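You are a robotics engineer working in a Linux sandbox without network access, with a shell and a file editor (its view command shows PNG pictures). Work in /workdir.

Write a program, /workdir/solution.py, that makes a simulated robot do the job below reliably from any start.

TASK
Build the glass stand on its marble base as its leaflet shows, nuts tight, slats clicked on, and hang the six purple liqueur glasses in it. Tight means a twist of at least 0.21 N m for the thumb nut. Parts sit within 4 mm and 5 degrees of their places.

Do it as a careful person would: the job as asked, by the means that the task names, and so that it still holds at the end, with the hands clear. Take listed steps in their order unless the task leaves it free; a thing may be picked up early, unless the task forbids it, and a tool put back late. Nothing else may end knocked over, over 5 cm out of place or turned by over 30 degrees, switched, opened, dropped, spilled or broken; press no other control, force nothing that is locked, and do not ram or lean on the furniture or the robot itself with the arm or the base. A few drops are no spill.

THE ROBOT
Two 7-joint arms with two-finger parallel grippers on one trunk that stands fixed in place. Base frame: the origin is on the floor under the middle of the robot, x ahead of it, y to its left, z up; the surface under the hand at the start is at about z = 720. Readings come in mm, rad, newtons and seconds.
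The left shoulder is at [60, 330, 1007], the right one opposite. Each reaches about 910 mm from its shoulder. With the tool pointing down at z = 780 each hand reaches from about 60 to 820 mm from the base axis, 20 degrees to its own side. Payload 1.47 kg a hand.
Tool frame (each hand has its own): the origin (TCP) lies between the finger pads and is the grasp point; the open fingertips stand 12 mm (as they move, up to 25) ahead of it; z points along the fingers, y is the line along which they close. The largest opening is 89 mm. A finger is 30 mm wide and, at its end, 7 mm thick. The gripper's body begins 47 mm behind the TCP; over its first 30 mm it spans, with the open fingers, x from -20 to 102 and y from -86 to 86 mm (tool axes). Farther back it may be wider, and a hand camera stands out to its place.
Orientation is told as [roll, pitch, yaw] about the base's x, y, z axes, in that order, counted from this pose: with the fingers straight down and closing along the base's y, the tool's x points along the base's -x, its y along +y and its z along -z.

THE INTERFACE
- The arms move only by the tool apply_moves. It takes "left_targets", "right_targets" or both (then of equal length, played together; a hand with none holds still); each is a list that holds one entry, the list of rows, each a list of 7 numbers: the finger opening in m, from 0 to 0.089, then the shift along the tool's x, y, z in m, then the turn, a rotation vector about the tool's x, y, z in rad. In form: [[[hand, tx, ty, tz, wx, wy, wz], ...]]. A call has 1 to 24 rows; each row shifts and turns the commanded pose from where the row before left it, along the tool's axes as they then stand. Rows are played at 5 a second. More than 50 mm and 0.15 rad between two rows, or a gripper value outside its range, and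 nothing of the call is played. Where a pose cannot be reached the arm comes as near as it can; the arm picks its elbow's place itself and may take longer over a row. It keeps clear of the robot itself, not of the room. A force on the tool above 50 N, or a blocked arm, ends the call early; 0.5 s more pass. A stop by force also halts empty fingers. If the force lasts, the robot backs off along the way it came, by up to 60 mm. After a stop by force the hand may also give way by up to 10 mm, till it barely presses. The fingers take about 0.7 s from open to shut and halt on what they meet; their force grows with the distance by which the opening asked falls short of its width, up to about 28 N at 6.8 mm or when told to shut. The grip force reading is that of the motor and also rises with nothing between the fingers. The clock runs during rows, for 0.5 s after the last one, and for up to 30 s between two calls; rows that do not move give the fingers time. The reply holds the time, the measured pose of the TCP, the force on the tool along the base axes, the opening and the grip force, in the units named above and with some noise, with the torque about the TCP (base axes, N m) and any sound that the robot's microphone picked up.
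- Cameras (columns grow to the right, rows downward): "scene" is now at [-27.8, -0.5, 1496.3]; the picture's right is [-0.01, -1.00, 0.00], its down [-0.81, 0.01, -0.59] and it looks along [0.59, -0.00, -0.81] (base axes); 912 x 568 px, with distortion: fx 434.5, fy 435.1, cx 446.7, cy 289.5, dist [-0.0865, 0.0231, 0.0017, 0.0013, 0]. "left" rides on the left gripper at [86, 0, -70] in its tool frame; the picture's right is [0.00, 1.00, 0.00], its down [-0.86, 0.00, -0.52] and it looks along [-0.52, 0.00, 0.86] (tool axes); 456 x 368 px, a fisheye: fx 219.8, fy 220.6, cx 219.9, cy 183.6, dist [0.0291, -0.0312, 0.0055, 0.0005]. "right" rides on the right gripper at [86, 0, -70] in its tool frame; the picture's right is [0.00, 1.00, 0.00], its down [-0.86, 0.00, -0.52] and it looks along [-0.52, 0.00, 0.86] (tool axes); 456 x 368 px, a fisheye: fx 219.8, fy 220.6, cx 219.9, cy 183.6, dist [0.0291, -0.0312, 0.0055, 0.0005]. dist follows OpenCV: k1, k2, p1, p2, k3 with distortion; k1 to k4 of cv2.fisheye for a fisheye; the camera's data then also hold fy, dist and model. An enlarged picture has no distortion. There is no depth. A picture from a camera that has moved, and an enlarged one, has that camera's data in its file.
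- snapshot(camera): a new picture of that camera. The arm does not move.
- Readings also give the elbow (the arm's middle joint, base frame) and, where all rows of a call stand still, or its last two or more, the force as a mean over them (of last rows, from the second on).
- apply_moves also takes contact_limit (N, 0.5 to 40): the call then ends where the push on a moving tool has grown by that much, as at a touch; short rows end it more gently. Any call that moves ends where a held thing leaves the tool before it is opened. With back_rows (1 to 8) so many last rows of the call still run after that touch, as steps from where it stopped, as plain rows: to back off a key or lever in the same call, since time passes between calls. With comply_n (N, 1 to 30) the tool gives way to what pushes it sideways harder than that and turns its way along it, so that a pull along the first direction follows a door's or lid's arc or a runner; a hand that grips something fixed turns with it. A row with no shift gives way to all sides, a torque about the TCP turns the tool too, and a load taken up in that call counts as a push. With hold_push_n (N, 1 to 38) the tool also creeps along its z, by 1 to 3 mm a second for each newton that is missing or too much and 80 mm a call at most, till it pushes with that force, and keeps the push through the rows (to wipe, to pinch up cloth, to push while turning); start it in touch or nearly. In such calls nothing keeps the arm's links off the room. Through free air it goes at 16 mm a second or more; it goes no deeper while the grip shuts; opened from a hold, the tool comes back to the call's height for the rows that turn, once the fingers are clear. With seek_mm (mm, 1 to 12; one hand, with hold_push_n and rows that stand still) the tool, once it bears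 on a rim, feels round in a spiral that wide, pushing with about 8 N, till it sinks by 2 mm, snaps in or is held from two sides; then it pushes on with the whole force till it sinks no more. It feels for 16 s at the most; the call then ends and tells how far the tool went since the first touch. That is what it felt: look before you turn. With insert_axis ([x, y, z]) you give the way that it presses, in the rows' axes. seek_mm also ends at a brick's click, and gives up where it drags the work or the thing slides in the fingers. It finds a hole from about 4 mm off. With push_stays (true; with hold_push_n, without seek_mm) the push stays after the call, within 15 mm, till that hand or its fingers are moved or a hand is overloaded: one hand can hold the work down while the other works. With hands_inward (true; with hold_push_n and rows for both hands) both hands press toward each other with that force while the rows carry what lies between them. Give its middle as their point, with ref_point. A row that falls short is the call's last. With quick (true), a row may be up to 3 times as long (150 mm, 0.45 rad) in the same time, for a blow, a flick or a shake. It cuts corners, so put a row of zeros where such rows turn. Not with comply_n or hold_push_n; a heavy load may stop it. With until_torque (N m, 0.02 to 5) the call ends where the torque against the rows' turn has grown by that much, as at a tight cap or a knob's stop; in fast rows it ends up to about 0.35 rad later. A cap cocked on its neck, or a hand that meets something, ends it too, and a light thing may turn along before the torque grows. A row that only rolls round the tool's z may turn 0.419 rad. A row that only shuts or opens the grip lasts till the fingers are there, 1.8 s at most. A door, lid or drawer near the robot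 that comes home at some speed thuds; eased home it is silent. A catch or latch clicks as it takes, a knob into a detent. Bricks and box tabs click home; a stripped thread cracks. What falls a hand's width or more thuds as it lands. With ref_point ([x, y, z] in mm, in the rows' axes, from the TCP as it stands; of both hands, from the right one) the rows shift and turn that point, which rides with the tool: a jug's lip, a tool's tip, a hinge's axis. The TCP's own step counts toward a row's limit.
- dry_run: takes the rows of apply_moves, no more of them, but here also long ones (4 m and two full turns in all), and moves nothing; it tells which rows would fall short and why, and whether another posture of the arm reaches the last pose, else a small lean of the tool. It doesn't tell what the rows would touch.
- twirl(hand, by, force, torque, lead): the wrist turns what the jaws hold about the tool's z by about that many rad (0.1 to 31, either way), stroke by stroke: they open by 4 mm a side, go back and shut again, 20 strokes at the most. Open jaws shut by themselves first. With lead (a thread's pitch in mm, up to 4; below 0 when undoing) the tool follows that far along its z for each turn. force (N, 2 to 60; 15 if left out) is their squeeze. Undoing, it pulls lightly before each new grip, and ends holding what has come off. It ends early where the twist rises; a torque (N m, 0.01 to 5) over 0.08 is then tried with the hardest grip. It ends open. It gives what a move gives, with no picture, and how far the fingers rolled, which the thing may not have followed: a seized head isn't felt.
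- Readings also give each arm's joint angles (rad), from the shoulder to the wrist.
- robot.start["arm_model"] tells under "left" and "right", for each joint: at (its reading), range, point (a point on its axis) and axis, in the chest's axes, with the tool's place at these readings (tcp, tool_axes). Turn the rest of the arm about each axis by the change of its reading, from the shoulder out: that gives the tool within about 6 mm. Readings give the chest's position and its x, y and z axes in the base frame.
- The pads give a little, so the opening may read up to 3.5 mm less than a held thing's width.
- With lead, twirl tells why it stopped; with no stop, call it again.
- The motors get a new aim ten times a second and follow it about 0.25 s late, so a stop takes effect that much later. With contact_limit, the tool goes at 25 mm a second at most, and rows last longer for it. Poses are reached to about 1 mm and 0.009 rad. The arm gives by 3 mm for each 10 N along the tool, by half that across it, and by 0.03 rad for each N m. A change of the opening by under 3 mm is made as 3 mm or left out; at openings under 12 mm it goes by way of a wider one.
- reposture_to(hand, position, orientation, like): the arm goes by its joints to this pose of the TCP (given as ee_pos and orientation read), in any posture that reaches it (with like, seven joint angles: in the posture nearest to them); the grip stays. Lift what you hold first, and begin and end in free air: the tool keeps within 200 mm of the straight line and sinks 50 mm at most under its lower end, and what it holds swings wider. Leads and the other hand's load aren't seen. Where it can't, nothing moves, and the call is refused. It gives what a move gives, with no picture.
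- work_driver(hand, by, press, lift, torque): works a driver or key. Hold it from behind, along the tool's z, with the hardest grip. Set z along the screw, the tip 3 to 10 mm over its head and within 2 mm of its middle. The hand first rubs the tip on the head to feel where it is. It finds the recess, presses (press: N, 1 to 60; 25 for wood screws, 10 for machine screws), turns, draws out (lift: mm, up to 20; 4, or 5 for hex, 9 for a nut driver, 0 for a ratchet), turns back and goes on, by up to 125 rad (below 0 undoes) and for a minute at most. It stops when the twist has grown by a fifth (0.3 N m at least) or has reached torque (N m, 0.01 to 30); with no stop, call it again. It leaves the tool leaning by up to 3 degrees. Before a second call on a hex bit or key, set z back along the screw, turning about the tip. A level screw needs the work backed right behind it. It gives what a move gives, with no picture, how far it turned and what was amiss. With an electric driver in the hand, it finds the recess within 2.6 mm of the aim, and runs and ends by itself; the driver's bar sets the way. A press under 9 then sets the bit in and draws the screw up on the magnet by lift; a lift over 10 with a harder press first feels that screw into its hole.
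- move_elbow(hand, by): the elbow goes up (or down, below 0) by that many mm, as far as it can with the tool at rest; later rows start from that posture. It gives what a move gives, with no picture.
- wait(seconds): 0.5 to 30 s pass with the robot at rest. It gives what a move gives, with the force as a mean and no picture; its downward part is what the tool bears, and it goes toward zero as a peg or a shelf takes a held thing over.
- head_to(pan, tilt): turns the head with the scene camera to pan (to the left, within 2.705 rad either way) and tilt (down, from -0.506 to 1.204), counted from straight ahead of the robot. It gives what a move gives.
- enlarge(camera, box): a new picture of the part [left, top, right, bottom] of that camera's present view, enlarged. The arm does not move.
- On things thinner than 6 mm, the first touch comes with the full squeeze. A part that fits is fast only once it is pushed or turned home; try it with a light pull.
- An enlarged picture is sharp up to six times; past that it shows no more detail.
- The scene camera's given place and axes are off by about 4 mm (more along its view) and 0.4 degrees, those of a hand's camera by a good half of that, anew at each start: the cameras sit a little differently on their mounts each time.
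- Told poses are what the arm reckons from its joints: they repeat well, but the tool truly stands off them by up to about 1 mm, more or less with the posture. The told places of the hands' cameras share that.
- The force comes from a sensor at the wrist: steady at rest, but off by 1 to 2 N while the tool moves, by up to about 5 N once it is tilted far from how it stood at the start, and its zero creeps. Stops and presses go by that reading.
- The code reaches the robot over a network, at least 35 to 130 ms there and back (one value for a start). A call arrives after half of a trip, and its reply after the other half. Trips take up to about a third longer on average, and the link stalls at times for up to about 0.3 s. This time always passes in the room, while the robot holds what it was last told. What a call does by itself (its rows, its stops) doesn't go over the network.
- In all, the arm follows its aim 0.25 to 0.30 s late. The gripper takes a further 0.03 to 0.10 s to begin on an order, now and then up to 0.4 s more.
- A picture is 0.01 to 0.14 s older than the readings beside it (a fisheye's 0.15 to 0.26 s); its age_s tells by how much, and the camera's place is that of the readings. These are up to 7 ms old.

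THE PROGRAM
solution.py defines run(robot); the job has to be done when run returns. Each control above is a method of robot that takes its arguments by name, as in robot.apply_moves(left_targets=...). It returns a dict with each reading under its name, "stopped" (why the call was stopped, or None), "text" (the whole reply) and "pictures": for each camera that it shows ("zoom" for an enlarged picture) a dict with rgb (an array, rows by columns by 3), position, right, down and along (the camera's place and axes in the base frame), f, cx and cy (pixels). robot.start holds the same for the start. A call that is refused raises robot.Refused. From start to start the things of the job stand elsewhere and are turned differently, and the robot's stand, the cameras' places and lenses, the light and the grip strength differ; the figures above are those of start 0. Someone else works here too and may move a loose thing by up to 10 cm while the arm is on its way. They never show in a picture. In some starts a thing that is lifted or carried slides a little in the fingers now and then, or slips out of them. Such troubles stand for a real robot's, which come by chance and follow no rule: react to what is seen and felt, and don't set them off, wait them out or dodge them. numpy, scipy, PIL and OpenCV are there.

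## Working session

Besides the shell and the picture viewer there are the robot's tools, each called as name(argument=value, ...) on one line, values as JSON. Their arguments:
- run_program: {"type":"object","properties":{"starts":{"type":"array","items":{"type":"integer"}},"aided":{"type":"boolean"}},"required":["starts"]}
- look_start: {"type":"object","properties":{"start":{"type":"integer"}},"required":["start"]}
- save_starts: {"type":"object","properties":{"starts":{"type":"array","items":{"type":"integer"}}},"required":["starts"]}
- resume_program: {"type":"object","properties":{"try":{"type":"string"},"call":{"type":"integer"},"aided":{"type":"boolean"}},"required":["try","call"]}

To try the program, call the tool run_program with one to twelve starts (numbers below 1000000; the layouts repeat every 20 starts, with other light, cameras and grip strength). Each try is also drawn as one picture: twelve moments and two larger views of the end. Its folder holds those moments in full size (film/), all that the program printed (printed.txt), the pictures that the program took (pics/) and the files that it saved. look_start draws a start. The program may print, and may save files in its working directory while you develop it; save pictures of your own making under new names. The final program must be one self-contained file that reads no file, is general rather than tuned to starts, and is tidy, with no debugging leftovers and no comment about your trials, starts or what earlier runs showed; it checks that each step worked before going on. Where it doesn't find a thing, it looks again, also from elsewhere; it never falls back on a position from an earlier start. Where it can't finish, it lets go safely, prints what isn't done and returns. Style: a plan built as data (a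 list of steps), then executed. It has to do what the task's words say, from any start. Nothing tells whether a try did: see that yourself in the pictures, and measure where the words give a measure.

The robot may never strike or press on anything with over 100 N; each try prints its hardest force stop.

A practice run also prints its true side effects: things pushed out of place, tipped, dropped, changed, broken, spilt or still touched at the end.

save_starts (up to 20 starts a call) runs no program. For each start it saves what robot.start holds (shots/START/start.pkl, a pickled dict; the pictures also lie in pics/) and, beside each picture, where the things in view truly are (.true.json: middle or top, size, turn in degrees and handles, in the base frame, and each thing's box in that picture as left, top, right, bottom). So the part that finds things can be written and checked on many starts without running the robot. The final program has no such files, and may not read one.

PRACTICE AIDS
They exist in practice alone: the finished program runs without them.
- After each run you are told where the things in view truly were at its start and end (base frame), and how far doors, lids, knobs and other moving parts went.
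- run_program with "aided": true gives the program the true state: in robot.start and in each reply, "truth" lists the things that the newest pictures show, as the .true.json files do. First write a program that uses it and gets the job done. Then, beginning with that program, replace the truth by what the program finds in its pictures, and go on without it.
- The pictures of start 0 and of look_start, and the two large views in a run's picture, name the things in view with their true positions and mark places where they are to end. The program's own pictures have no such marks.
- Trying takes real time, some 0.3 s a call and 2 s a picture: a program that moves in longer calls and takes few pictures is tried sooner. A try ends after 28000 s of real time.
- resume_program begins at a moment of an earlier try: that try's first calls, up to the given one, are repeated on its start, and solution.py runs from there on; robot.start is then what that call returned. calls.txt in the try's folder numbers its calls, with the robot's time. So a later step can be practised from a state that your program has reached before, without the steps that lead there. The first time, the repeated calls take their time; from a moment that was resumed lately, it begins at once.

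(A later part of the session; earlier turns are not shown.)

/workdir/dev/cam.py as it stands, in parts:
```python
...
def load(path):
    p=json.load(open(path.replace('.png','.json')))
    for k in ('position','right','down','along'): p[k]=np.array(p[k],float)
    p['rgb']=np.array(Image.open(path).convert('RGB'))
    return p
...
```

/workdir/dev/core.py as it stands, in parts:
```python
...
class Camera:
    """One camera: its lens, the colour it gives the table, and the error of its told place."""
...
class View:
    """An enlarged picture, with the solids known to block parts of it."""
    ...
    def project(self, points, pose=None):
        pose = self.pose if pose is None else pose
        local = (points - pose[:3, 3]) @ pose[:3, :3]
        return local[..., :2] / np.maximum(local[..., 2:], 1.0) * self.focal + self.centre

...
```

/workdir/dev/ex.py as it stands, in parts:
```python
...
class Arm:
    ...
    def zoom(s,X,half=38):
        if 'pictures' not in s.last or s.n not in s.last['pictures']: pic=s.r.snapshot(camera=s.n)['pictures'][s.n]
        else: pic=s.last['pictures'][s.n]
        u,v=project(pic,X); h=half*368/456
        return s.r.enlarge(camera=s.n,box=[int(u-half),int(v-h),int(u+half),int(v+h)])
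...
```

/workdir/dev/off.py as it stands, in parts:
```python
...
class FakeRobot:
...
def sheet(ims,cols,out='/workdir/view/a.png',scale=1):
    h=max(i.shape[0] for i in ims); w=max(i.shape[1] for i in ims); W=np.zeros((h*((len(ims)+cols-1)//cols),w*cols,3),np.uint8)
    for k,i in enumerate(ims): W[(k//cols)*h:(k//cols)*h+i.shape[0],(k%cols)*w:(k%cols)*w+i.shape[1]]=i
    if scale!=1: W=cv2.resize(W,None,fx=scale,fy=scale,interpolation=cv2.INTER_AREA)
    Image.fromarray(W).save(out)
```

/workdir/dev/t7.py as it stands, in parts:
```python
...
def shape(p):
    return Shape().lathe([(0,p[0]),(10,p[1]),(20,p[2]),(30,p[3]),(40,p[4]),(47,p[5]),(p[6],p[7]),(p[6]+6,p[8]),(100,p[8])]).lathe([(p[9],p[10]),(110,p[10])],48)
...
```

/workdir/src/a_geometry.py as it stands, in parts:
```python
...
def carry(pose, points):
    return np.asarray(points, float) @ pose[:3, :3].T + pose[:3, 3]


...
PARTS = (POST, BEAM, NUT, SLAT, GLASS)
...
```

```bash
cd /workdir && cat src/b_vision.py src/c_arm.py
```

```text
# --------------------------------------------------------------------------------------------- vision

def chroma(rgb):
    """Redness and yellowness of each pixel, whatever its brightness."""
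    logs = np.log(cv2.GaussianBlur(rgb.astype(np.float32), (0, 0), 0.9) + 4)
    return np.stack([logs[..., 0] - logs[..., 1], logs[..., 1] - logs[..., 2]], -1)


def camera_pose(picture):
    left, _, right = np.linalg.svd(np.array([picture["right"], picture["down"], picture["along"]], float).T)
    return pose_of(left @ right, picture["position"])


class Camera:
    """One camera: its lens, the colour it gives the table, and the error of its told place."""

    def __init__(self, robot, name):
        self.robot, self.name, self.lens = robot, name, robot.start["pictures"][name]
        self.correction = np.eye(4)
        self.size = np.array(self.lens["rgb"].shape[1::-1])
        table = at_heights(lattice(range(300, 700, 6), range(-400, 400, 6)), TABLE)
        u, v = np.clip(self.pixels(camera_pose(self.lens), table), 0, self.size - 1).astype(int).T
        colours = chroma(self.lens["rgb"])[v, u][self.lens["rgb"][v, u, 1] > 70]
        self.tint = np.array([0.09, 0.15])
        for radius in (0.12, 0.08, 0.05, 0.05):
            near = colours[np.linalg.norm(colours - self.tint, axis=1) < radius]
            self.tint = np.median(near, axis=0) if len(near) else self.tint

    def pixels(self, told, points):
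        """About where the points lie in the camera's whole picture; good enough for aiming."""
        local = carry(inverse(told), points)
        radius = np.hypot(local[:, 0], local[:, 1]) + 1e-9
        angle = np.minimum(np.arctan2(radius, local[:, 2]), 1.4)
        spread = angle if self.lens["model"] == "fisheye" else np.tan(angle)
        return local[:, :2] * (spread / radius)[:, None] * self.lens["f"] + [self.lens["cx"], self.lens["cy"]]

    def enlarge(self, told, points, blockers=()):
        """An enlarged view that takes in the points."""
        pixels = self.pixels(told, points)
        middle = (pixels.min(0) + pixels.max(0)) / 2
        half = np.clip(np.ptp(pixels, axis=0) / 2, 32, self.size / 2 - 2)
        middle = np.clip(middle, half + 1, self.size - half - 1)
        box = [float(value) for value in np.r_[middle - half, middle + half]]
        return View(self.robot.enlarge(camera=self.name, box=box)["pictures"]["zoom"], self, blockers)


class View:
    """An enlarged picture, with the solids known to block parts of it."""

    def __init__(self, picture, camera, blockers=()):
        self.rgb, self.camera, self.blockers = picture["rgb"], camera, list(blockers)
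        self.told, self.focal = camera_pose(picture), picture["f"]
        self.centre = np.array([picture["cx"], picture["cy"]])
        self.size = np.array(self.rgb.shape[1::-1])

    @property
    def pose(self):
        return self.told @ self.camera.correction

    def project(self, points, pose=None):
        pose = self.pose if pose is None else pose
        local = (points - pose[:3, 3]) @ pose[:3, :3]
        return local[..., :2] / np.maximum(local[..., 2:], 1.0) * self.focal + self.centre

    def shows(self, points, border=4):
        pixels = self.project(points)
        inside = ((pixels > border) & (pixels < self.size - border)).all(-1)
        return inside & ~behind(points, self.pose[:3, 3], self.blockers)

    def scale(self, point):
        """Pixels to a millimetre at this point."""
        return self.focal / max(1.0, (point - self.pose[:3, 3]) @ self.pose[:3, 2])

    @cached_property
    def lab(self):
        return cv2.cvtColor(self.rgb.astype(np.float32) / 255, cv2.COLOR_RGB2Lab)

    @cached_property
    def colours(self):
        """For each material, how much each pixel looks like it, from 0 to 1."""
        red, yellow = np.moveaxis(chroma(self.rgb) - self.camera.tint.astype(np.float32), -1, 0)
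        hue, strength = np.degrees(np.arctan2(red, yellow)), np.hypot(red, yellow)
        light = cv2.GaussianBlur(self.lab[..., 0], (0, 0), 0.9)
        pale = (strength < 0.15) & (light > 30)
        shade = light / (np.median(light[pale]) if pale.mean() > 0.02 else 65.0)
        around = cv2.dilate(light, np.ones((25, 25), np.uint8))
        return {
            "brass": ramp(yellow, 0.12, 0.28) * ramp(hue, 27, 20) * ramp(hue, -30, -20),
            "beech": (ramp(red, 0.02, 0.06) * ramp(hue, 12, 20) * ramp(yellow, -0.12, -0.07)
                      * ramp(shade - 0.25 * ramp(hue, 48, 70), 0.55, 0.72)),
            "walnut": (ramp(red, 0.025, 0.07) * ramp(hue, 24, 34) * ramp(yellow, -0.2, -0.13)
                       * ramp(shade - 0.15 * ramp(hue, 55, 80), 0.95, 0.78)),
            "purple": ramp(yellow, -0.13, -0.23) * ramp(red, -0.02, 0.05) * ramp(hue, 115, 130),
            "marble": ramp(yellow, -0.04, -0.09) * ramp(strength, 0.3, 0.22) * ramp(shade, 0.5, 0.7),
            "table": ramp(strength, 0.12, 0.08) * ramp(shade, 0.3, 0.45),
            "dark": ramp(light / (around + 1), 0.7, 0.45)}

    def colour_at(self, colour, points):
        """The likeness to that material at points given as a 2D array of places; NaN outside the picture."""
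        pixels = self.project(points).astype(np.float32)
        return cv2.remap(self.colours[colour].astype(np.float32), pixels[..., 0], pixels[..., 1],
                         cv2.INTER_LINEAR, borderMode=cv2.BORDER_CONSTANT, borderValue=np.nan)


def spot(view, kind, middle, radius, floor=TABLE, cell=2.5):
    """Poses within `radius` of `middle` at which the colours suit an upright part, best first."""
    pad = int(max(np.linalg.norm(points[:, :2], axis=1).max() for _, _, points in kind.probes) / cell) + 2
    half = int(radius / cell)
    steps = np.arange(-half - pad, half + pad + 1) * cell
    xs, ys = np.meshgrid(middle[0] + steps, middle[1] + steps, indexing="ij")
    layers = {(colour, z): np.nan_to_num(view.colour_at(colour, np.stack([xs, ys, 0 * xs + floor + z], -1)), nan=0.45)
              for colour, _, points in kind.probes for z in set(points[:, 2])}
    span = 2 * half + 1
    best, best_yaw = np.full((span, span), -1.0), np.zeros((span, span))
    for yaw in np.arange(kind.yaws) * kind.period / kind.yaws:
        score = np.zeros((span, span), np.float32)
        for colour, weight, points in kind.probes:
            cells = np.round(carry(frame(yaw=yaw), points)[:, :2] / cell).astype(int) + pad
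            for (i, j), z in zip(cells, points[:, 2]):
                score += layers[colour, z][i:i + span, j:j + span] * (weight / len(points))
        best_yaw[score > best] = yaw
        best = np.maximum(best, score)
    best = cv2.GaussianBlur(best, (0, 0), 0.7) / sum(weight for _, weight, _ in kind.probes if weight > 0)
    peaks = np.argwhere((best == maximum_filter(best, 7)) & (best > 0.45))
    peaks = sorted(peaks, key=lambda peak: -best[tuple(peak)])[:2 * kind.count + 3]
    return [frame(xs[i + pad, j + pad], ys[i + pad, j + pad], floor, best_yaw[i, j]) for i, j in peaks]


def match_edges(view, shape, pose, eye, reach):
    """For the shape's visible edge points: the point, the normal in the picture, the edge found, its strength."""
    local_eye = carry(inverse(pose), eye[:3, 3])
    facing = np.einsum("ijk,ik->ij", shape.faces, local_eye - shape.points) > 0
    chosen = np.flatnonzero(np.where(shape.soft, facing[:, 0] ^ facing[:, 1], facing.any(1)))
    chosen = chosen[view.shows(carry(pose, shape.points[chosen]), 6)]
    chosen = chosen[::1 + len(chosen) // 700]
    chosen = chosen[~behind(shape.points[chosen], local_eye, shape.solids_at(np.eye(4), -0.3))]
    points = shape.points[chosen]
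    pixels = view.project(carry(pose, points), eye)
    along = view.project(carry(pose, points + shape.tangents[chosen]), eye) - pixels
    length = np.linalg.norm(along, axis=1)
    keep = length > 0.3 * view.scale(carry(pose, shape.middle))
    points, pixels, along = points[keep], pixels[keep], along[keep] / length[keep, None]
    normals = along[:, ::-1] * [1, -1]
    if not len(points):
        return points, normals, pixels, np.zeros(0)
    offsets = np.arange(-int(reach) - 3.0, int(reach) + 4.0)
    profile = 0
    for side in (-2.0, 0.0, 2.0):
        grid = (pixels[:, None] + normals[:, None] * offsets[:, None] + side * along[:, None]).astype(np.float32)
        profile = profile + cv2.remap(view.lab, grid[..., 0], grid[..., 1], cv2.INTER_LINEAR,
                                      borderMode=cv2.BORDER_REPLICATE) / 3
    slope = np.sqrt((gaussian_filter1d(profile, 1.0, axis=1, order=1) ** 2 * [1, 3, 3]).sum(2))
    peak = (slope >= np.roll(slope, 1, 1)) & (slope >= np.roll(slope, -1, 1)) & (np.abs(offsets) <= reach)
    merit = np.sqrt(slope) * peak * np.exp(-0.5 * (offsets / reach) ** 2)
    rows, best = np.arange(len(points)), np.clip(merit.argmax(1), 1, len(offsets) - 2)
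    before, at, after = slope[rows, best - 1], slope[rows, best], slope[rows, best + 1]
    offset = offsets[best] + np.clip(0.5 * (before - after) / np.minimum(before - 2 * at + after, -1e-6), -0.5, 0.5)
    return points, normals, pixels + normals * offset[:, None], ramp(at, 0.4, 1.6) * (merit.max(1) > 0)


@dataclass
class Fit:
    pose: np.ndarray
    quality: float       # the share of the visible edge points that lie on an edge of the picture
    points: int


def fit(shape, pose, views, freedom, search=3.0, camera_freedom=None):
    """Moves the shape till its edges lie on those in the views.

    `freedom` is the spread expected of its shift and turn, in base axes; `search` is how far, in mm, edges are
    first looked for. With `camera_freedom`, the correction of the views' camera is fitted too.
    """
    spread = np.r_[freedom, np.zeros(6) if camera_freedom is None else camera_freedom].astype(float)
    free = np.flatnonzero(spread)
    scales = [view.scale(carry(pose, shape.middle)) for view in views]
    least = [max(2.0, 0.4 * scale) for scale in scales]

    def unpack(values):
        step = np.zeros(12)
        step[free] = values * spread[free]
        return nudged(pose, step[:6], shape.middle), nudged(np.eye(4), step[6:])

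    def misses(values, matches):
        moved, change = unpack(values)
        return np.concatenate([((view.project(carry(moved, points), view.pose @ change) - found) * normals).sum(1)
                               for view, (points, normals, found, _) in zip(views, matches)])

    values = np.zeros(len(free))
    for share in (1.0, 0.7, 0.45, 0.25, 0.12, 0.0):
        moved, change = unpack(values)
        reaches = [max(low, share * search * scale) for low, scale in zip(least, scales)]
        matches = [match_edges(view, shape, moved, view.pose @ change, reach) for view, reach in zip(views, reaches)]
        strength = np.concatenate([match[3] for match in matches])
        reach = np.concatenate([np.full(len(match[3]), reach) for match, reach in zip(matches, reaches)])
        if len(strength) < 12:
            return Fit(pose, 0.0, 0)
        miss = misses(values, matches)
        slopes = np.array([misses(values + 0.01 * unit, matches) - miss for unit in np.eye(len(free))]).T / 0.01
        step = np.zeros(len(free))
        for _ in range(4):
            weight = strength / (1 + ((miss + slopes @ step) / (0.4 * reach)) ** 2) / (1.0 + reach) ** 2
            step = np.linalg.solve(slopes.T @ (slopes * weight[:, None]) + np.eye(len(free)),
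                                   -slopes.T @ (weight * miss) - values)
        values = values + step
    moved, change = unpack(values)
    if camera_freedom is not None:
        views[0].camera.correction = views[0].camera.correction @ change
    quality = (strength * ramp(np.abs(miss + slopes @ step), 0.75 * reach, 0.4 * reach)).mean()
    return Fit(moved, float(quality), len(strength))


def best_fit(shape, guesses, views, freedom, search=3.0):
    return max((fit(shape, guess, views, freedom, search) for guess in guesses), key=lambda result: result.quality)


def likeness(view, kind, pose):
    """How well the colours in the view suit the part at this pose, from 0 to 1."""
    score = total = 0.0
    for colour, weight, points in kind.probes:
        points = carry(pose, points)
        points = points[view.shows(points, 1)]
        if len(points):
            score += weight * view.colour_at(colour, points[None]).mean()
            total += max(weight, 0)
    return max(0.0, score / total) if total else 0.0


def find(view, kind, middle, radius, floor=TABLE):
    """The upright parts of this kind that the view shows near `middle`, surest first."""
    found = []
    for guess in spot(view, kind, middle, radius, floor):
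        result = best_fit(kind.shape, yaw_guesses(kind, guess), [view], upright(kind, 4), 3 + kind.radius / 30)
        result = fit(kind.shape, result.pose, [view], upright(kind, 2), 2)
        found.append(Fit(result.pose, result.quality * np.sqrt(likeness(view, kind, result.pose)), result.points))
    return distinct(kind, found)


def distinct(kind, found):
    """Drops each find that would take up the same room as a surer one."""
    kept = []
    for result in sorted(found, key=lambda result: -result.quality):
        cloud = carry(result.pose, kind.shape.cloud)
        if all(gap(cloud, kind.shape.solids_at(other.pose)) > 0.5 for other in kept):
            kept.append(result)
    return kept


def yaw_guesses(kind, pose):
    """The pose at several yaws, for parts whose colours do not tell how they are turned."""
    count = {POST: 6, NUT: 3}.get(kind, 1)
    return [pose @ frame(yaw=kind.period * i / count) for i in range(count)]


def upright(kind, shift, rise=0.0):
    """The freedom of a part that stands on something level."""
    return (shift, shift, rise, 0, 0, 0 if kind is GLASS else 0.15)


# ----------------------------------------------------------------------------------------------- arms

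DOWN = np.diag([-1.0, 1.0, -1.0, 1.0])
REACH = 640.0
READY_JOINTS = [0.0, -0.65, -0.43, 2.46, -0.27, 1.29, -2.09]


def tilt_of(tool):
    """The rotation vector that leans a tool from straight down to where it points."""
    axis = np.cross([0, 0, -1], tool[:3, 2])
    return axis / (np.linalg.norm(axis) + 1e-12) * np.arccos(np.clip(-tool[2, 2], -1, 1))


def tool_at(position, yaw, tilt=(0, 0, 0)):
    return pose_of(turn(tilt) @ (frame(yaw=yaw) @ DOWN)[:3, :3], position)


class Arm:
    """One arm with its gripper and its camera."""

    def __init__(self, robot, name):
        self.robot, self.name, self.side = robot, name, 1 if name == "left" else -1
        self.read(robot.start)
        chest = pose_of(np.transpose(robot.start["chest axes"]), robot.start["chest position"])
        self.shoulder = carry(chest, (60, 330 * self.side, 0))
        self.rest = tool_at((330, 480 * self.side, 1000), 1.3 * self.side)
        self.camera = Camera(robot, name)
        self.mount = inverse(self.pose) @ camera_pose(self.camera.lens)
        self.opening = min(89.0, self.width)

    def read(self, reply):
        axes = Rotation.from_euler("xyz", reply[self.name + "_orientation"]).as_matrix()
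        self.pose = pose_of(axes, reply[self.name + "_ee_pos"]) @ DOWN
        self.force, self.torque = (np.array(reply[self.name + key]) for key in ("_ft_force", "_wrist_torque"))
        self.width, self.joints = reply[self.name + "_grip_width"], reply[self.name + "_joint angles"]
        self.stopped, self.text = reply.get("stopped"), reply.get("text", "")

    def stretch(self, tool):
        """How far the wrist is from the shoulder with the tool at this pose."""
        x, y, z = carry(inverse(tool), self.shoulder)
        return np.hypot(np.hypot(x, y) - 76, z + 247)

    def azimuth(self, position):
        return np.arctan2(position[1] - self.shoulder[1], position[0] - self.shoulder[0])

    def wrist(self, tool):
        """The wrist's roll from its end stop, from 0 to a full turn."""
        yaw = heading(nudged(tool, np.r_[0, 0, 0, -tilt_of(tool)]))
        return self.side * (yaw - self.azimuth(tool[:3, 3])) % (2 * np.pi)

    def reaches(self, tool):
        return self.stretch(tool) < REACH and 0.15 < self.wrist(tool) < 6.1

    def leaned(self, tool):
        """The pose, leaning outwards as much as it takes to be within reach."""
        outwards = self.azimuth(tool[:3, 3])
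        step = 0.01 * np.array([0, 0, 0, np.sin(outwards), -np.cos(outwards), 0])
        for _ in range(100):
            if self.stretch(tool) < REACH:
                break
            tool = nudged(tool, step)
        return tool

    def line(self, start, goal, step=45.0):
        """Poses along the straight way to the goal, rolling the wrist the way that its stops allow."""
        wrists = np.array([self.wrist(start), self.wrist(goal)])
        if np.linalg.norm(turn_between(start, goal)) < 0.3 and abs(wrists[1] - wrists[0]) > np.pi:
            wrists[1] = wrists[0] + wrap(wrists[1] - wrists[0])
        elif start is self.pose:
            wrists[0] = self.joints[6] + np.pi + wrap(wrists[0] - self.joints[6] - np.pi)
        ends = np.array([np.r_[tool[:3, 3], tilt_of(tool), wrist] for tool, wrist in zip((start, goal), wrists)])
        count = max(1, int(np.ceil(np.linalg.norm(ends[1, :3] - ends[0, :3]) / step)))
        while True:
            poses = [tool_at(row[:3], self.azimuth(row) + self.side * row[6], row[3:6])
                     for row in np.linspace(ends[0], ends[1], count + 1)]
            poses = [start] + [self.leaned(pose) for pose in poses[1:-1]] + [goal]
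            if count > 90 or max(np.linalg.norm(turn_between(*pair)) for pair in zip(poses, poses[1:])) < 0.145:
                return poses[1:]
            count += 1 + count // 8

    def rows(self, poses):
        steps = [inverse(before) @ after for before, after in zip([self.pose] + poses, poses)]
        return [[self.opening / 1000, *(step[:3, 3] / 1000).tolist(),
                 *Rotation.from_matrix(step[:3, :3]).as_rotvec().tolist()] for step in steps]

    def follow(self, poses, **options):
        """Plays the poses; False if the robot ended the move early."""
        rows = self.rows(poses)
        for first in range(0, len(rows), 24):
            self.read(self.robot.apply_moves(**{self.name + "_targets": [rows[first:first + 24]]}, **options))
            if self.stopped:
                return False
        return True

    def go(self, goal, step=45.0, **options):
        return self.follow(self.line(self.pose, goal, step), **options)

    def stay(self, rows=3, **options):
        return self.follow([self.pose] * rows, **options)

    def settle(self, goal, tolerance=0.35):
        """Goes to a pose near by, and corrects what the arm misses it by."""
        for _ in range(4):
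            if np.linalg.norm(goal[:3, 3] - self.pose[:3, 3]) < tolerance and \
                    np.linalg.norm(turn_between(self.pose, goal)) < 0.01 * tolerance:
                break
            self.follow(self.line(self.pose, goal, 15) + [goal])

    def grip(self, opening):
        self.opening = float(np.clip(opening, 0, 89))
        self.stay(1)

    def look(self, points, blockers=()):
        """An enlarged view of the points from where the hand is."""
        hand = [box_solid(self.pose, low - 1.5, high + 1.5) for low, high in hand_boxes(self.width) if high[0] < 80]
        return self.camera.enlarge(self.pose @ self.mount, points, hand + list(blockers))
```

```bash
cd /workdir && cat dev/build.sh dev/hooks.py dev/e1.py dev/e2.py
```

```text
#!/bin/bash
# build.sh [dev files...]  -> /workdir/solution.py ; always also dev/core.py
cd /workdir; cat src/*.py > dev/core.py
if [ -n "$1" ]; then cat dev/core.py dev/hooks.py "$@" > solution.py; else cp dev/core.py solution.py; fi
python -m py_compile solution.py

# ---- dev hooks
import time as _time, os as _os, sys as _sys
from PIL import Image as _Image
np.set_printoptions(precision=2,suppress=True,linewidth=170)
_N=[0]
def dbg(tag,view,items=()):
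    im=view.rgb.copy()
    for shape,pose in items:
        pts=match_edges(view,shape,pose,view.pose,3)[0]
        for u in view.project(carry(pose,pts)): cv2.circle(im,tuple(np.round(u*16).astype(int)),8,(0,255,0),-1,cv2.LINE_AA,4)
    cv2.putText(im,tag,(4,26),0,0.45,(255,255,0),1,cv2.LINE_AA)
    _N[0]+=1; _Image.fromarray(im).save('d%03d_%s.jpg'%(_N[0],tag.split()[0]),quality=90)
def P(p): return '(%.1f %.1f %.1f | %.3f %.3f %.3f)'%(*p[:3,3],*(tilt_of(p if p[2,2]<0 else p@DOWN)[:2]),heading(p))
def brief(a,tag=''):
    print(tag,a.name,P(a.pose),'F',a.force,'T',a.torque,'w',a.width,'|',(a.stopped or '')[:60],'|',' '.join(l for l in a.text.split('\n') if not l.startswith(('left_','right_','time_s','chest','head','left joints','right joints','stopped in'))))
import pickle as _pickle
class Counted:
    def __init__(s,r,n=0): s.r=r; s.n=n; s.start=r.start; s.Refused=r.Refused
    def __getattr__(s,k):
        if k.startswith('__') or k=='r': raise AttributeError(k)
        f=getattr(s.r,k)
        def call(**a): s.n+=1; return f(**a)
        return call
class _Pick(_pickle.Pickler):
    def persistent_id(s,o):
        if isinstance(o,Counted): return 'robot'
        if isinstance(o,Kind): return 'kind:'+o.name
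        if isinstance(o,type) and o.__name__ in globals() and globals()[o.__name__] is o: return 'glob:'+o.__name__
def save_state(robot,name,state):
    _os.makedirs('/workdir/dev/ck',exist_ok=True)
    with open('/workdir/dev/ck/%s.pkl'%name,'wb') as f: _Pick(f).dump((robot.n,state))
    print('CHECKPOINT',name,'call',robot.n)
def load_state(robot,name):
    class U(_pickle.Unpickler):
        def persistent_load(s,k):
            return robot if k=='robot' else globals()[k[5:].upper()] if k.startswith('kind') else globals()[k[5:]]
    robot.n,state=U(open('/workdir/dev/ck/%s.pkl'%name,'rb')).load(); return state

def bounds(shape,pose,m=12):
    lo,hi=shape.points.min(0)-m,shape.points.max(0)+m
    return carry(pose,at_heights(lattice((lo[0],hi[0]),(lo[1],hi[1])),lo[2]+m,hi[2]-m/2))
def area(c,r,z0=TABLE,z1=TABLE+120): return at_heights(rectangle(2*r,2*r,c[0],c[1]),z0,z1)
def survey(robot,L,R):
    for a in (L,R):
        a.go(a.rest); brief(a,'park'); print(a.joints)
    cam=Camera(robot,'scene'); told=camera_pose(cam.lens)
    v=cam.enlarge(told,at_heights(lattice((230,850),(-400,520)),720,850))
    base=best_fit(BASE.shape,spot(v,BASE,(520,50),300,cell=4),[v],upright(BASE,5,3),5).pose
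    base=frame(*base[:2,3],TABLE,wrap(heading(base),np.pi)); print('base',P(base))
    c=base[:3,3]; found={k:[] for k in PARTS}
    for ys in ((-470,30),(-30,400)):
        v=cam.enlarge(told,at_heights(lattice((c[0]-260,c[0]+280),c[1]+np.array(ys)),720,800))
        for k in PARTS:
            found[k]+=[best_fit(k.shape,yaw_guesses(k,g),[v],upright(k,4),3) for g in spot(v,k,c,480)]
    parts={}
    for k in PARTS:
        keep=[]
        for r in sorted(found[k],key=lambda r:-r.quality):
            q=carry(inverse(base),r.pose[:3,3])
            if abs(q[0])<145 and abs(q[1])<70: continue
            if all(apart(r.pose,q.pose)>25 for q in keep): keep.append(r)
        parts[k]=[r.pose for r in keep[:k.count]]; print(k.name,[P(p) for p in parts[k]],[round(r.quality,2) for r in keep[:k.count+1]])
    return base,parts
def calibrate(a,base):
    views=[]; s=base@frame(-POST_X,0,SOCKET_TOP)
    for h,w in ((150,0.7),(60,0.7),(60,2.3),(130,3.8)):
        g=tool_at(s[:3,3]+[0,0,h],a.azimuth(s[:3,3])+a.side*w); a.go(g); a.stay(2)
        views.append(a.look(area(s[:3,3],35 if h<100 else 80,740,760)))
    r=fit(BASE.shape,base,views[:1],upright(BASE,8),8); print('cal0',P(r.pose),r.quality)
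    r=fit(BASE.shape,r.pose,views,upright(BASE,5),5,(2,2,2,.005,.005,.005)); print('cal1',P(r.pose),r.quality,a.camera.correction[:3,3],turn_between(np.eye(4),a.camera.correction)*1000)
    r=fit(BASE.shape,r.pose,views,upright(BASE,5),1.5,(1,1,1,.002,.002,.002)); print('cal2',P(r.pose),r.quality,a.camera.correction[:3,3],turn_between(np.eye(4),a.camera.correction)*1000)
    for v in views:
        q=fit(BASE.shape,r.pose,[v],upright(BASE,2),1.5); print('   ',P(q.pose@frame(-POST_X)),q.quality); dbg('cal',v,[(BASE.shape,r.pose)])
    return r.pose
def cruise(a,goal,z):
    up=a.pose.copy(); up[2,3]=max(z,up[2,3]); a.go(a.leaned(up))
    over=goal.copy(); over[2,3]=max(z,goal[2,3]); a.go(a.leaned(over)); a.go(a.leaned(goal))
def pick_yaw(a,pose,period,w0=1.0):
    c=[pose@frame(yaw=i*period) for i in range(int(round(2*np.pi/period)))]
    c=[p for p in c if 0.15<a.wrist(p@DOWN)<6.1]
    return min(c,key=lambda p:abs(a.wrist(p@DOWN)-w0))
def pick(a,k,pose,w0=1.0,z=930):
    pose=pick_yaw(a,pose,k.period,w0); G=frame(z=k.tips+fingertip(k.width))@DOWN
    a.grip(k.width+9)
    cruise(a,shifted(pose@G,z=k.height-k.tips+30),z); a.stay(2)
    v=a.look(bounds(k.shape,pose))
    r=best_fit(k.shape,yaw_guesses(k,pose),[v],upright(k,6),6); r=fit(k.shape,r.pose,[v],upright(k,2),2); print('close',k.name,P(pose),P(r.pose),r.quality); dbg('close '+k.name,v,[(k.shape,r.pose)])
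    pose=pick_yaw(a,r.pose,k.period,w0)
    a.settle(shifted(pose@G,z=k.height-k.tips+10))
    ok=a.go(pose@G,10,contact_limit=8); brief(a,'down'); assert ok; a.settle(pose@G)
    a.grip(k.width-9); brief(a,'grip')
    held=inverse(a.pose)@pose
    a.go(shifted(a.pose,z=25),10); a.stay(2); brief(a,'lift')
    return inhand(a,k,held)
def inhand(a,k,held):
    v=a.look(bounds(k.shape,a.pose@held))
    r=fit(k.shape,a.pose@held,[v],(1,1,1,.01,.01,0 if k is GLASS else .01),3); new=inverse(a.pose)@r.pose
    print('inhand',k.name,P(held),P(new),round(r.quality,2),r.points); dbg('held '+k.name,v,[(k.shape,r.pose)])
    return new
def do_posts(L,base,parts):
    for x,post in zip((POST_X,-POST_X),parts[POST]):
        held=pick(L,POST,post)
        T=pick_yaw(L,base@frame(x,0,SLAB_TOP),np.pi/2,1.0)
        T=min((T@frame(yaw=i*np.pi/2) for i in range(4)),key=lambda t:abs(L.wrist(t@inverse(held))-1))
        cruise(L,shifted(T@inverse(held),z=45),1010); L.stay(2)
        held=inhand(L,POST,held)
        v=L.look(area(T[:3,3],35,740,760),POST.shape.solids_at(L.pose@held,2))
        r=fit(BASE.shape,base,[v],(2,2,0,0,0,0.003),3); print('base',P(base),P(r.pose),r.quality); dbg('socket',v,[(BASE.shape,r.pose)])
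        T=r.pose@inverse(base)@T
        L.settle(shifted(T@inverse(held),z=25)); brief(L,'over'); print(P(T@inverse(held)))
        L.go(shifted(T@inverse(held),z=-3),3,contact_limit=6); brief(L,'in')
        L.stay(8,hold_push_n=15); brief(L,'push')
        L.grip(40); brief(L,'open')
        L.go(shifted(L.pose,z=90)); L.stay(2)
        v=L.look(bounds(POST.shape,T)); r=fit(POST.shape,T,[v],(1.5,1.5,1.5,.03,.03,.03),3); print('placed',P(T),P(r.pose),r.quality); dbg('placed',v,[(POST.shape,r.pose)])
    cruise(L,L.rest,1000)
def studs(a,base,flip=0):
    out=[]
    for x in (POST_X,-POST_X):
        T=base@frame(x,0,SLAB_TOP)
        cruise(a,base@frame(x,0,STUD_TOP+50,flip)@DOWN,940); a.stay(2)
        v=a.look(area(carry(base,(x,0,0)),18,852,885)); r=fit(POST.shape,T,[v],(2,2,0,.01,.01,.03),3); dbg('stud',v,[(POST.shape,r.pose)])
        out.append(carry(r.pose,(0,0,143))); print('stud',carry(inverse(base),out[-1]),r.quality)
    return out
def do_beam(R,base,parts):
    s=studs(R,base); m=(s[0]+s[1])/2; d=s[0]-s[1]; print('pitch',np.linalg.norm(d))
    T=frame(m[0],m[1],TABLE+POST_TOP,np.arctan2(d[1],d[0]))
    held=pick(R,BEAM,parts[BEAM][0],0.5,950)
    T=min((T@frame(yaw=i*np.pi) for i in range(2)),key=lambda t:abs(R.wrist(t@inverse(held))-0.5))
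    cruise(R,shifted(T@inverse(held),z=45),940); R.stay(2)
    h2=inhand(R,BEAM,held)
    for x in (POST_X,-POST_X):
        v=R.look(area(carry(T,(x,0,0)),25,870,910)); dbg('end',v,[(BEAM.shape,R.pose@h2)])
    R.settle(shifted(T@inverse(h2),z=35)); brief(R,'over'); print(P(T@inverse(h2)))
    R.go(shifted(T@inverse(h2),z=-3),3,contact_limit=6); brief(R,'in')
    R.stay(8,hold_push_n=10); brief(R,'push')
    if R.pose[2,3]>(T@inverse(h2))[2,3]+3: R.stay(8,hold_push_n=10,seek_mm=4); brief(R,'seek')
    R.grip(40); brief(R,'open')
    R.go(shifted(R.pose,z=90)); R.stay(2)
    v=R.look(bounds(BEAM.shape,T)); r=fit(BEAM.shape,T,[v],(1.5,1.5,1.5,.03,.03,.03),3); print('placed',P(T),P(r.pose),r.quality); dbg('placed',v,[(BEAM.shape,r.pose)])
    cruise(R,R.rest,1000)
    return r.pose
```

```bash
cd /workdir && cat dev/e3.py dev/off.py dev/t5.py dev/mont.py; ls runs | tail -20; ls data/0 shots/0 shots/0/pics
```

```text
def run(robot):
    robot=Counted(robot)
    L,R=Arm(robot,'left'),Arm(robot,'right')
    base,parts=survey(robot,L,R)
    base=calibrate(L,base)
    a=L; a.grip(44)
    g=base@frame(-POST_X,0,SLAB_TOP+3+fingertip(32))@DOWN
    cruise(a,shifted(g,z=40),930); a.go(g,10,contact_limit=8); a.grip(20); brief(a,'grip')
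    for i in range(7):
        a.go(shifted(a.pose,-10,0,0),3); brief(a,'pull')
    a.go(shifted(a.pose,1,0,0),3); a.grip(44); brief(a,'open'); a.go(shifted(a.pose,z=100)); a.stay(2)
    v=a.look(area(a.pose[:3,3],80,740,760)); r=best_fit(BASE.shape,[shifted(base,-d) for d in range(0,75,5)],[v],upright(BASE,5),5); print(P(base),P(r.pose),r.quality); dbg('after',v,[(BASE.shape,r.pose)])
    # reach probes
    for z in (880,910,930,960):
        for rr in range(680,730,5):
            p=np.r_[a.shoulder[:2]+rr*np.array([np.cos(-.4),np.sin(-.4)]),z]; t=tool_at(p,0.5)
            txt=robot.dry_run(left_targets=[a.rows([t])])['text']
            if 'every row' not in txt: print(z,rr,a.stretch(t),txt[:300]); break
import glob,pickle,time,sys
from core import *
from cam import load
from PIL import Image
class FakeRobot:
    def __init__(s,d):
        s.start={'pictures':{c:load(f'{d}/000_{c}.png') for c in ('scene','left','right')}}
def draw(im,view,shape,pose,col=(0,255,0)):
    pts=match_edges(view,shape,pose,view.pose,3)[0]
    for u in view.project(carry(pose,pts)): cv2.circle(im,tuple(np.round(u*16).astype(int)),8,col,-1,cv2.LINE_AA,4)
def label(im,view,pose,t,col=(255,255,0)):
    u=view.project(pose[:3,3]); cv2.putText(im,t,tuple(int(a) for a in u),0,0.4,col,1,cv2.LINE_AA)
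def sheet(ims,cols,out='/workdir/view/a.png',scale=1):
    h=max(i.shape[0] for i in ims); w=max(i.shape[1] for i in ims); W=np.zeros((h*((len(ims)+cols-1)//cols),w*cols,3),np.uint8)
    for k,i in enumerate(ims): W[(k//cols)*h:(k//cols)*h+i.shape[0],(k%cols)*w:(k%cols)*w+i.shape[1]]=i
    if scale!=1: W=cv2.resize(W,None,fx=scale,fy=scale,interpolation=cv2.INTER_AREA)
    Image.fromarray(W).save(out)
from off import *
from multiprocessing import Pool
np.set_printoptions(precision=2,suppress=True,linewidth=200)
def one(s):
    rb=FakeRobot(f'../data/{s}'); C={n:Camera(rb,n) for n in ('scene','left','right')}
    f=sorted(glob.glob(f'../data/{s}/*zoom.png'))
    V=[View(load(x),C[n]) for x,n in zip(f,['scene']*3+['left']*2+['right']*2)]
    t=time.time(); B=find(V[0],BASE,(520,50),300); b=B[0]
    out=f'{s} base {b.pose[:2,3]} {[round(r.quality,2) for r in B]} {time.time()-t:.1f}\n'; res={}
    for k in PARTS:
        F=[[r for r in find(v,k,b.pose[:2,3],420) if r.points>20 and (np.abs(carry(inverse(b.pose),r.pose[:3,3])[:2])>(145,72)).any()] for v in V]
        A=distinct(k,sum(F,[])); res[k.name]=[r.pose for r in A[:k.count]]
        out+=f'   {k.name:6}'
        for j,Fv in enumerate(F):
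            good=[max([r.quality for r in Fv if apart(r.pose,a.pose)<12]+[0]) if V[j].shows(carry(a.pose,k.shape.cloud)).mean()>0.9 else None for a in A[:k.count]]
            bad=max([r.quality for r in Fv if all(apart(r.pose,a.pose)>12 for a in A[:k.count])]+[0])
            good=[g for g in good if g is not None]
            out+=' | %s /%2d'%(('%2d'%(100*min(good)) if good else '--'),100*bad)
        out+='\n'
    res['base']=b.pose
    return out,res
if __name__=='__main__':
    R=Pool(2).map(one,range(20)); print(''.join(r[0] for r in R)); pickle.dump([r[1] for r in R],open('layouts.pkl','wb'))
import sys
from PIL import Image, ImageDraw
out=sys.argv[1]; cols=int(sys.argv[2]); fs=sys.argv[3:]
scale=1
if fs[0].startswith('x'): scale=float(fs[0][1:]); fs=fs[1:]
ims=[Image.open(f).convert('RGB') for f in fs]
if scale!=1: ims=[i.resize((int(i.width*scale),int(i.height*scale)),Image.LANCZOS) for i in ims]
w=max(i.width for i in ims); h=max(i.height for i in ims)
rows=(len(ims)+cols-1)//cols
W=Image.new('RGB',(w*cols,h*rows))
for k,i in enumerate(ims):
    ImageDraw.Draw(i).text((4,4),'/'.join(fs[k].split('/')[-3::2]),fill=(255,255,0))
    W.paste(i,((k%cols)*w,(k//cols)*h))
W.save(out)
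009_start6
009_start7
009_start8
009_start9
010_start10
010_start11
010_start12
010_start13
010_start14
010_start15
010_start16
010_start17
010_start18
010_start19
011_start8
012_start8
013_start8
014_start8
015_start8
016_start10
data/0:
000_left.json
000_left.png
000_right.json
000_right.png
000_scene.json
000_scene.png
004_scene.json
004_scene.png
005_zoom.json
005_zoom.png
006_zoom.json
006_zoom.png
007_zoom.json
007_zoom.png
009_zoom.json
009_zoom.png
012_zoom.json
012_zoom.png
016_zoom.json
016_zoom.png
018_zoom.json
018_zoom.png

shots/0:
pics
start.pkl

shots/0/pics:
000_left.json
000_left.png
000_right.json
000_right.png
000_scene.json
000_scene.png
```

View /workdir/start0/pics/000_scene.png

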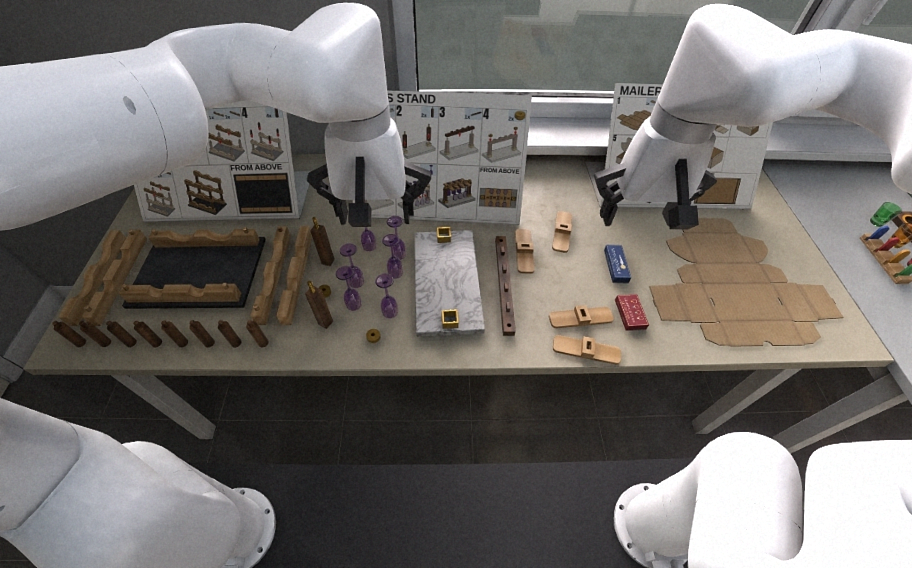

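```bash
cd /workdir/dev && cat > t8.py <<'E'
from off import *
L=pickle.load(open('layouts.pkl','rb'))
ims=[]
for s,l in enumerate(L):
    rb=FakeRobot(f'../data/{s}'); c=Camera(rb,'scene')
    f=sorted(glob.glob(f'../data/{s}/*zoom.png'))
    v=View(load(f[0]),c)
    S=0.45
    xs=np.arange(920,170,-1/S); ys=np.arange(560,-480,-1/S)
    X,Y=np.meshgrid(xs,ys,indexing='ij')
    px=v.project(np.stack([X,Y,0*X+725],-1)).astype(np.float32)
    im=cv2.remap(v.rgb,px[...,0],px[...,1],cv2.INTER_LINEAR)
    def uv(p): return (int((560-p[1])*S),int((920-p[0])*S))
    for k,col in zip(PARTS,[(255,0,0),(255,128,0),(255,255,0),(0,255,255),(255,0,255)]):
        for p in l[k.name]:
            h=cv2.convexHull(np.array([uv(q) for q in carry(p,k.shape.cloud)]))
            cv2.polylines(im,[h],True,col,1)
    cv2.putText(im,str(s),(4,16),0,0.6,(255,255,0),2)
    ims.append(im)
sheet(ims[:12],4,'/workdir/view/a.png'); sheet(ims[12:],4,'/workdir/view/b.png')
E
python t8.py
```

```text
(no output)
```

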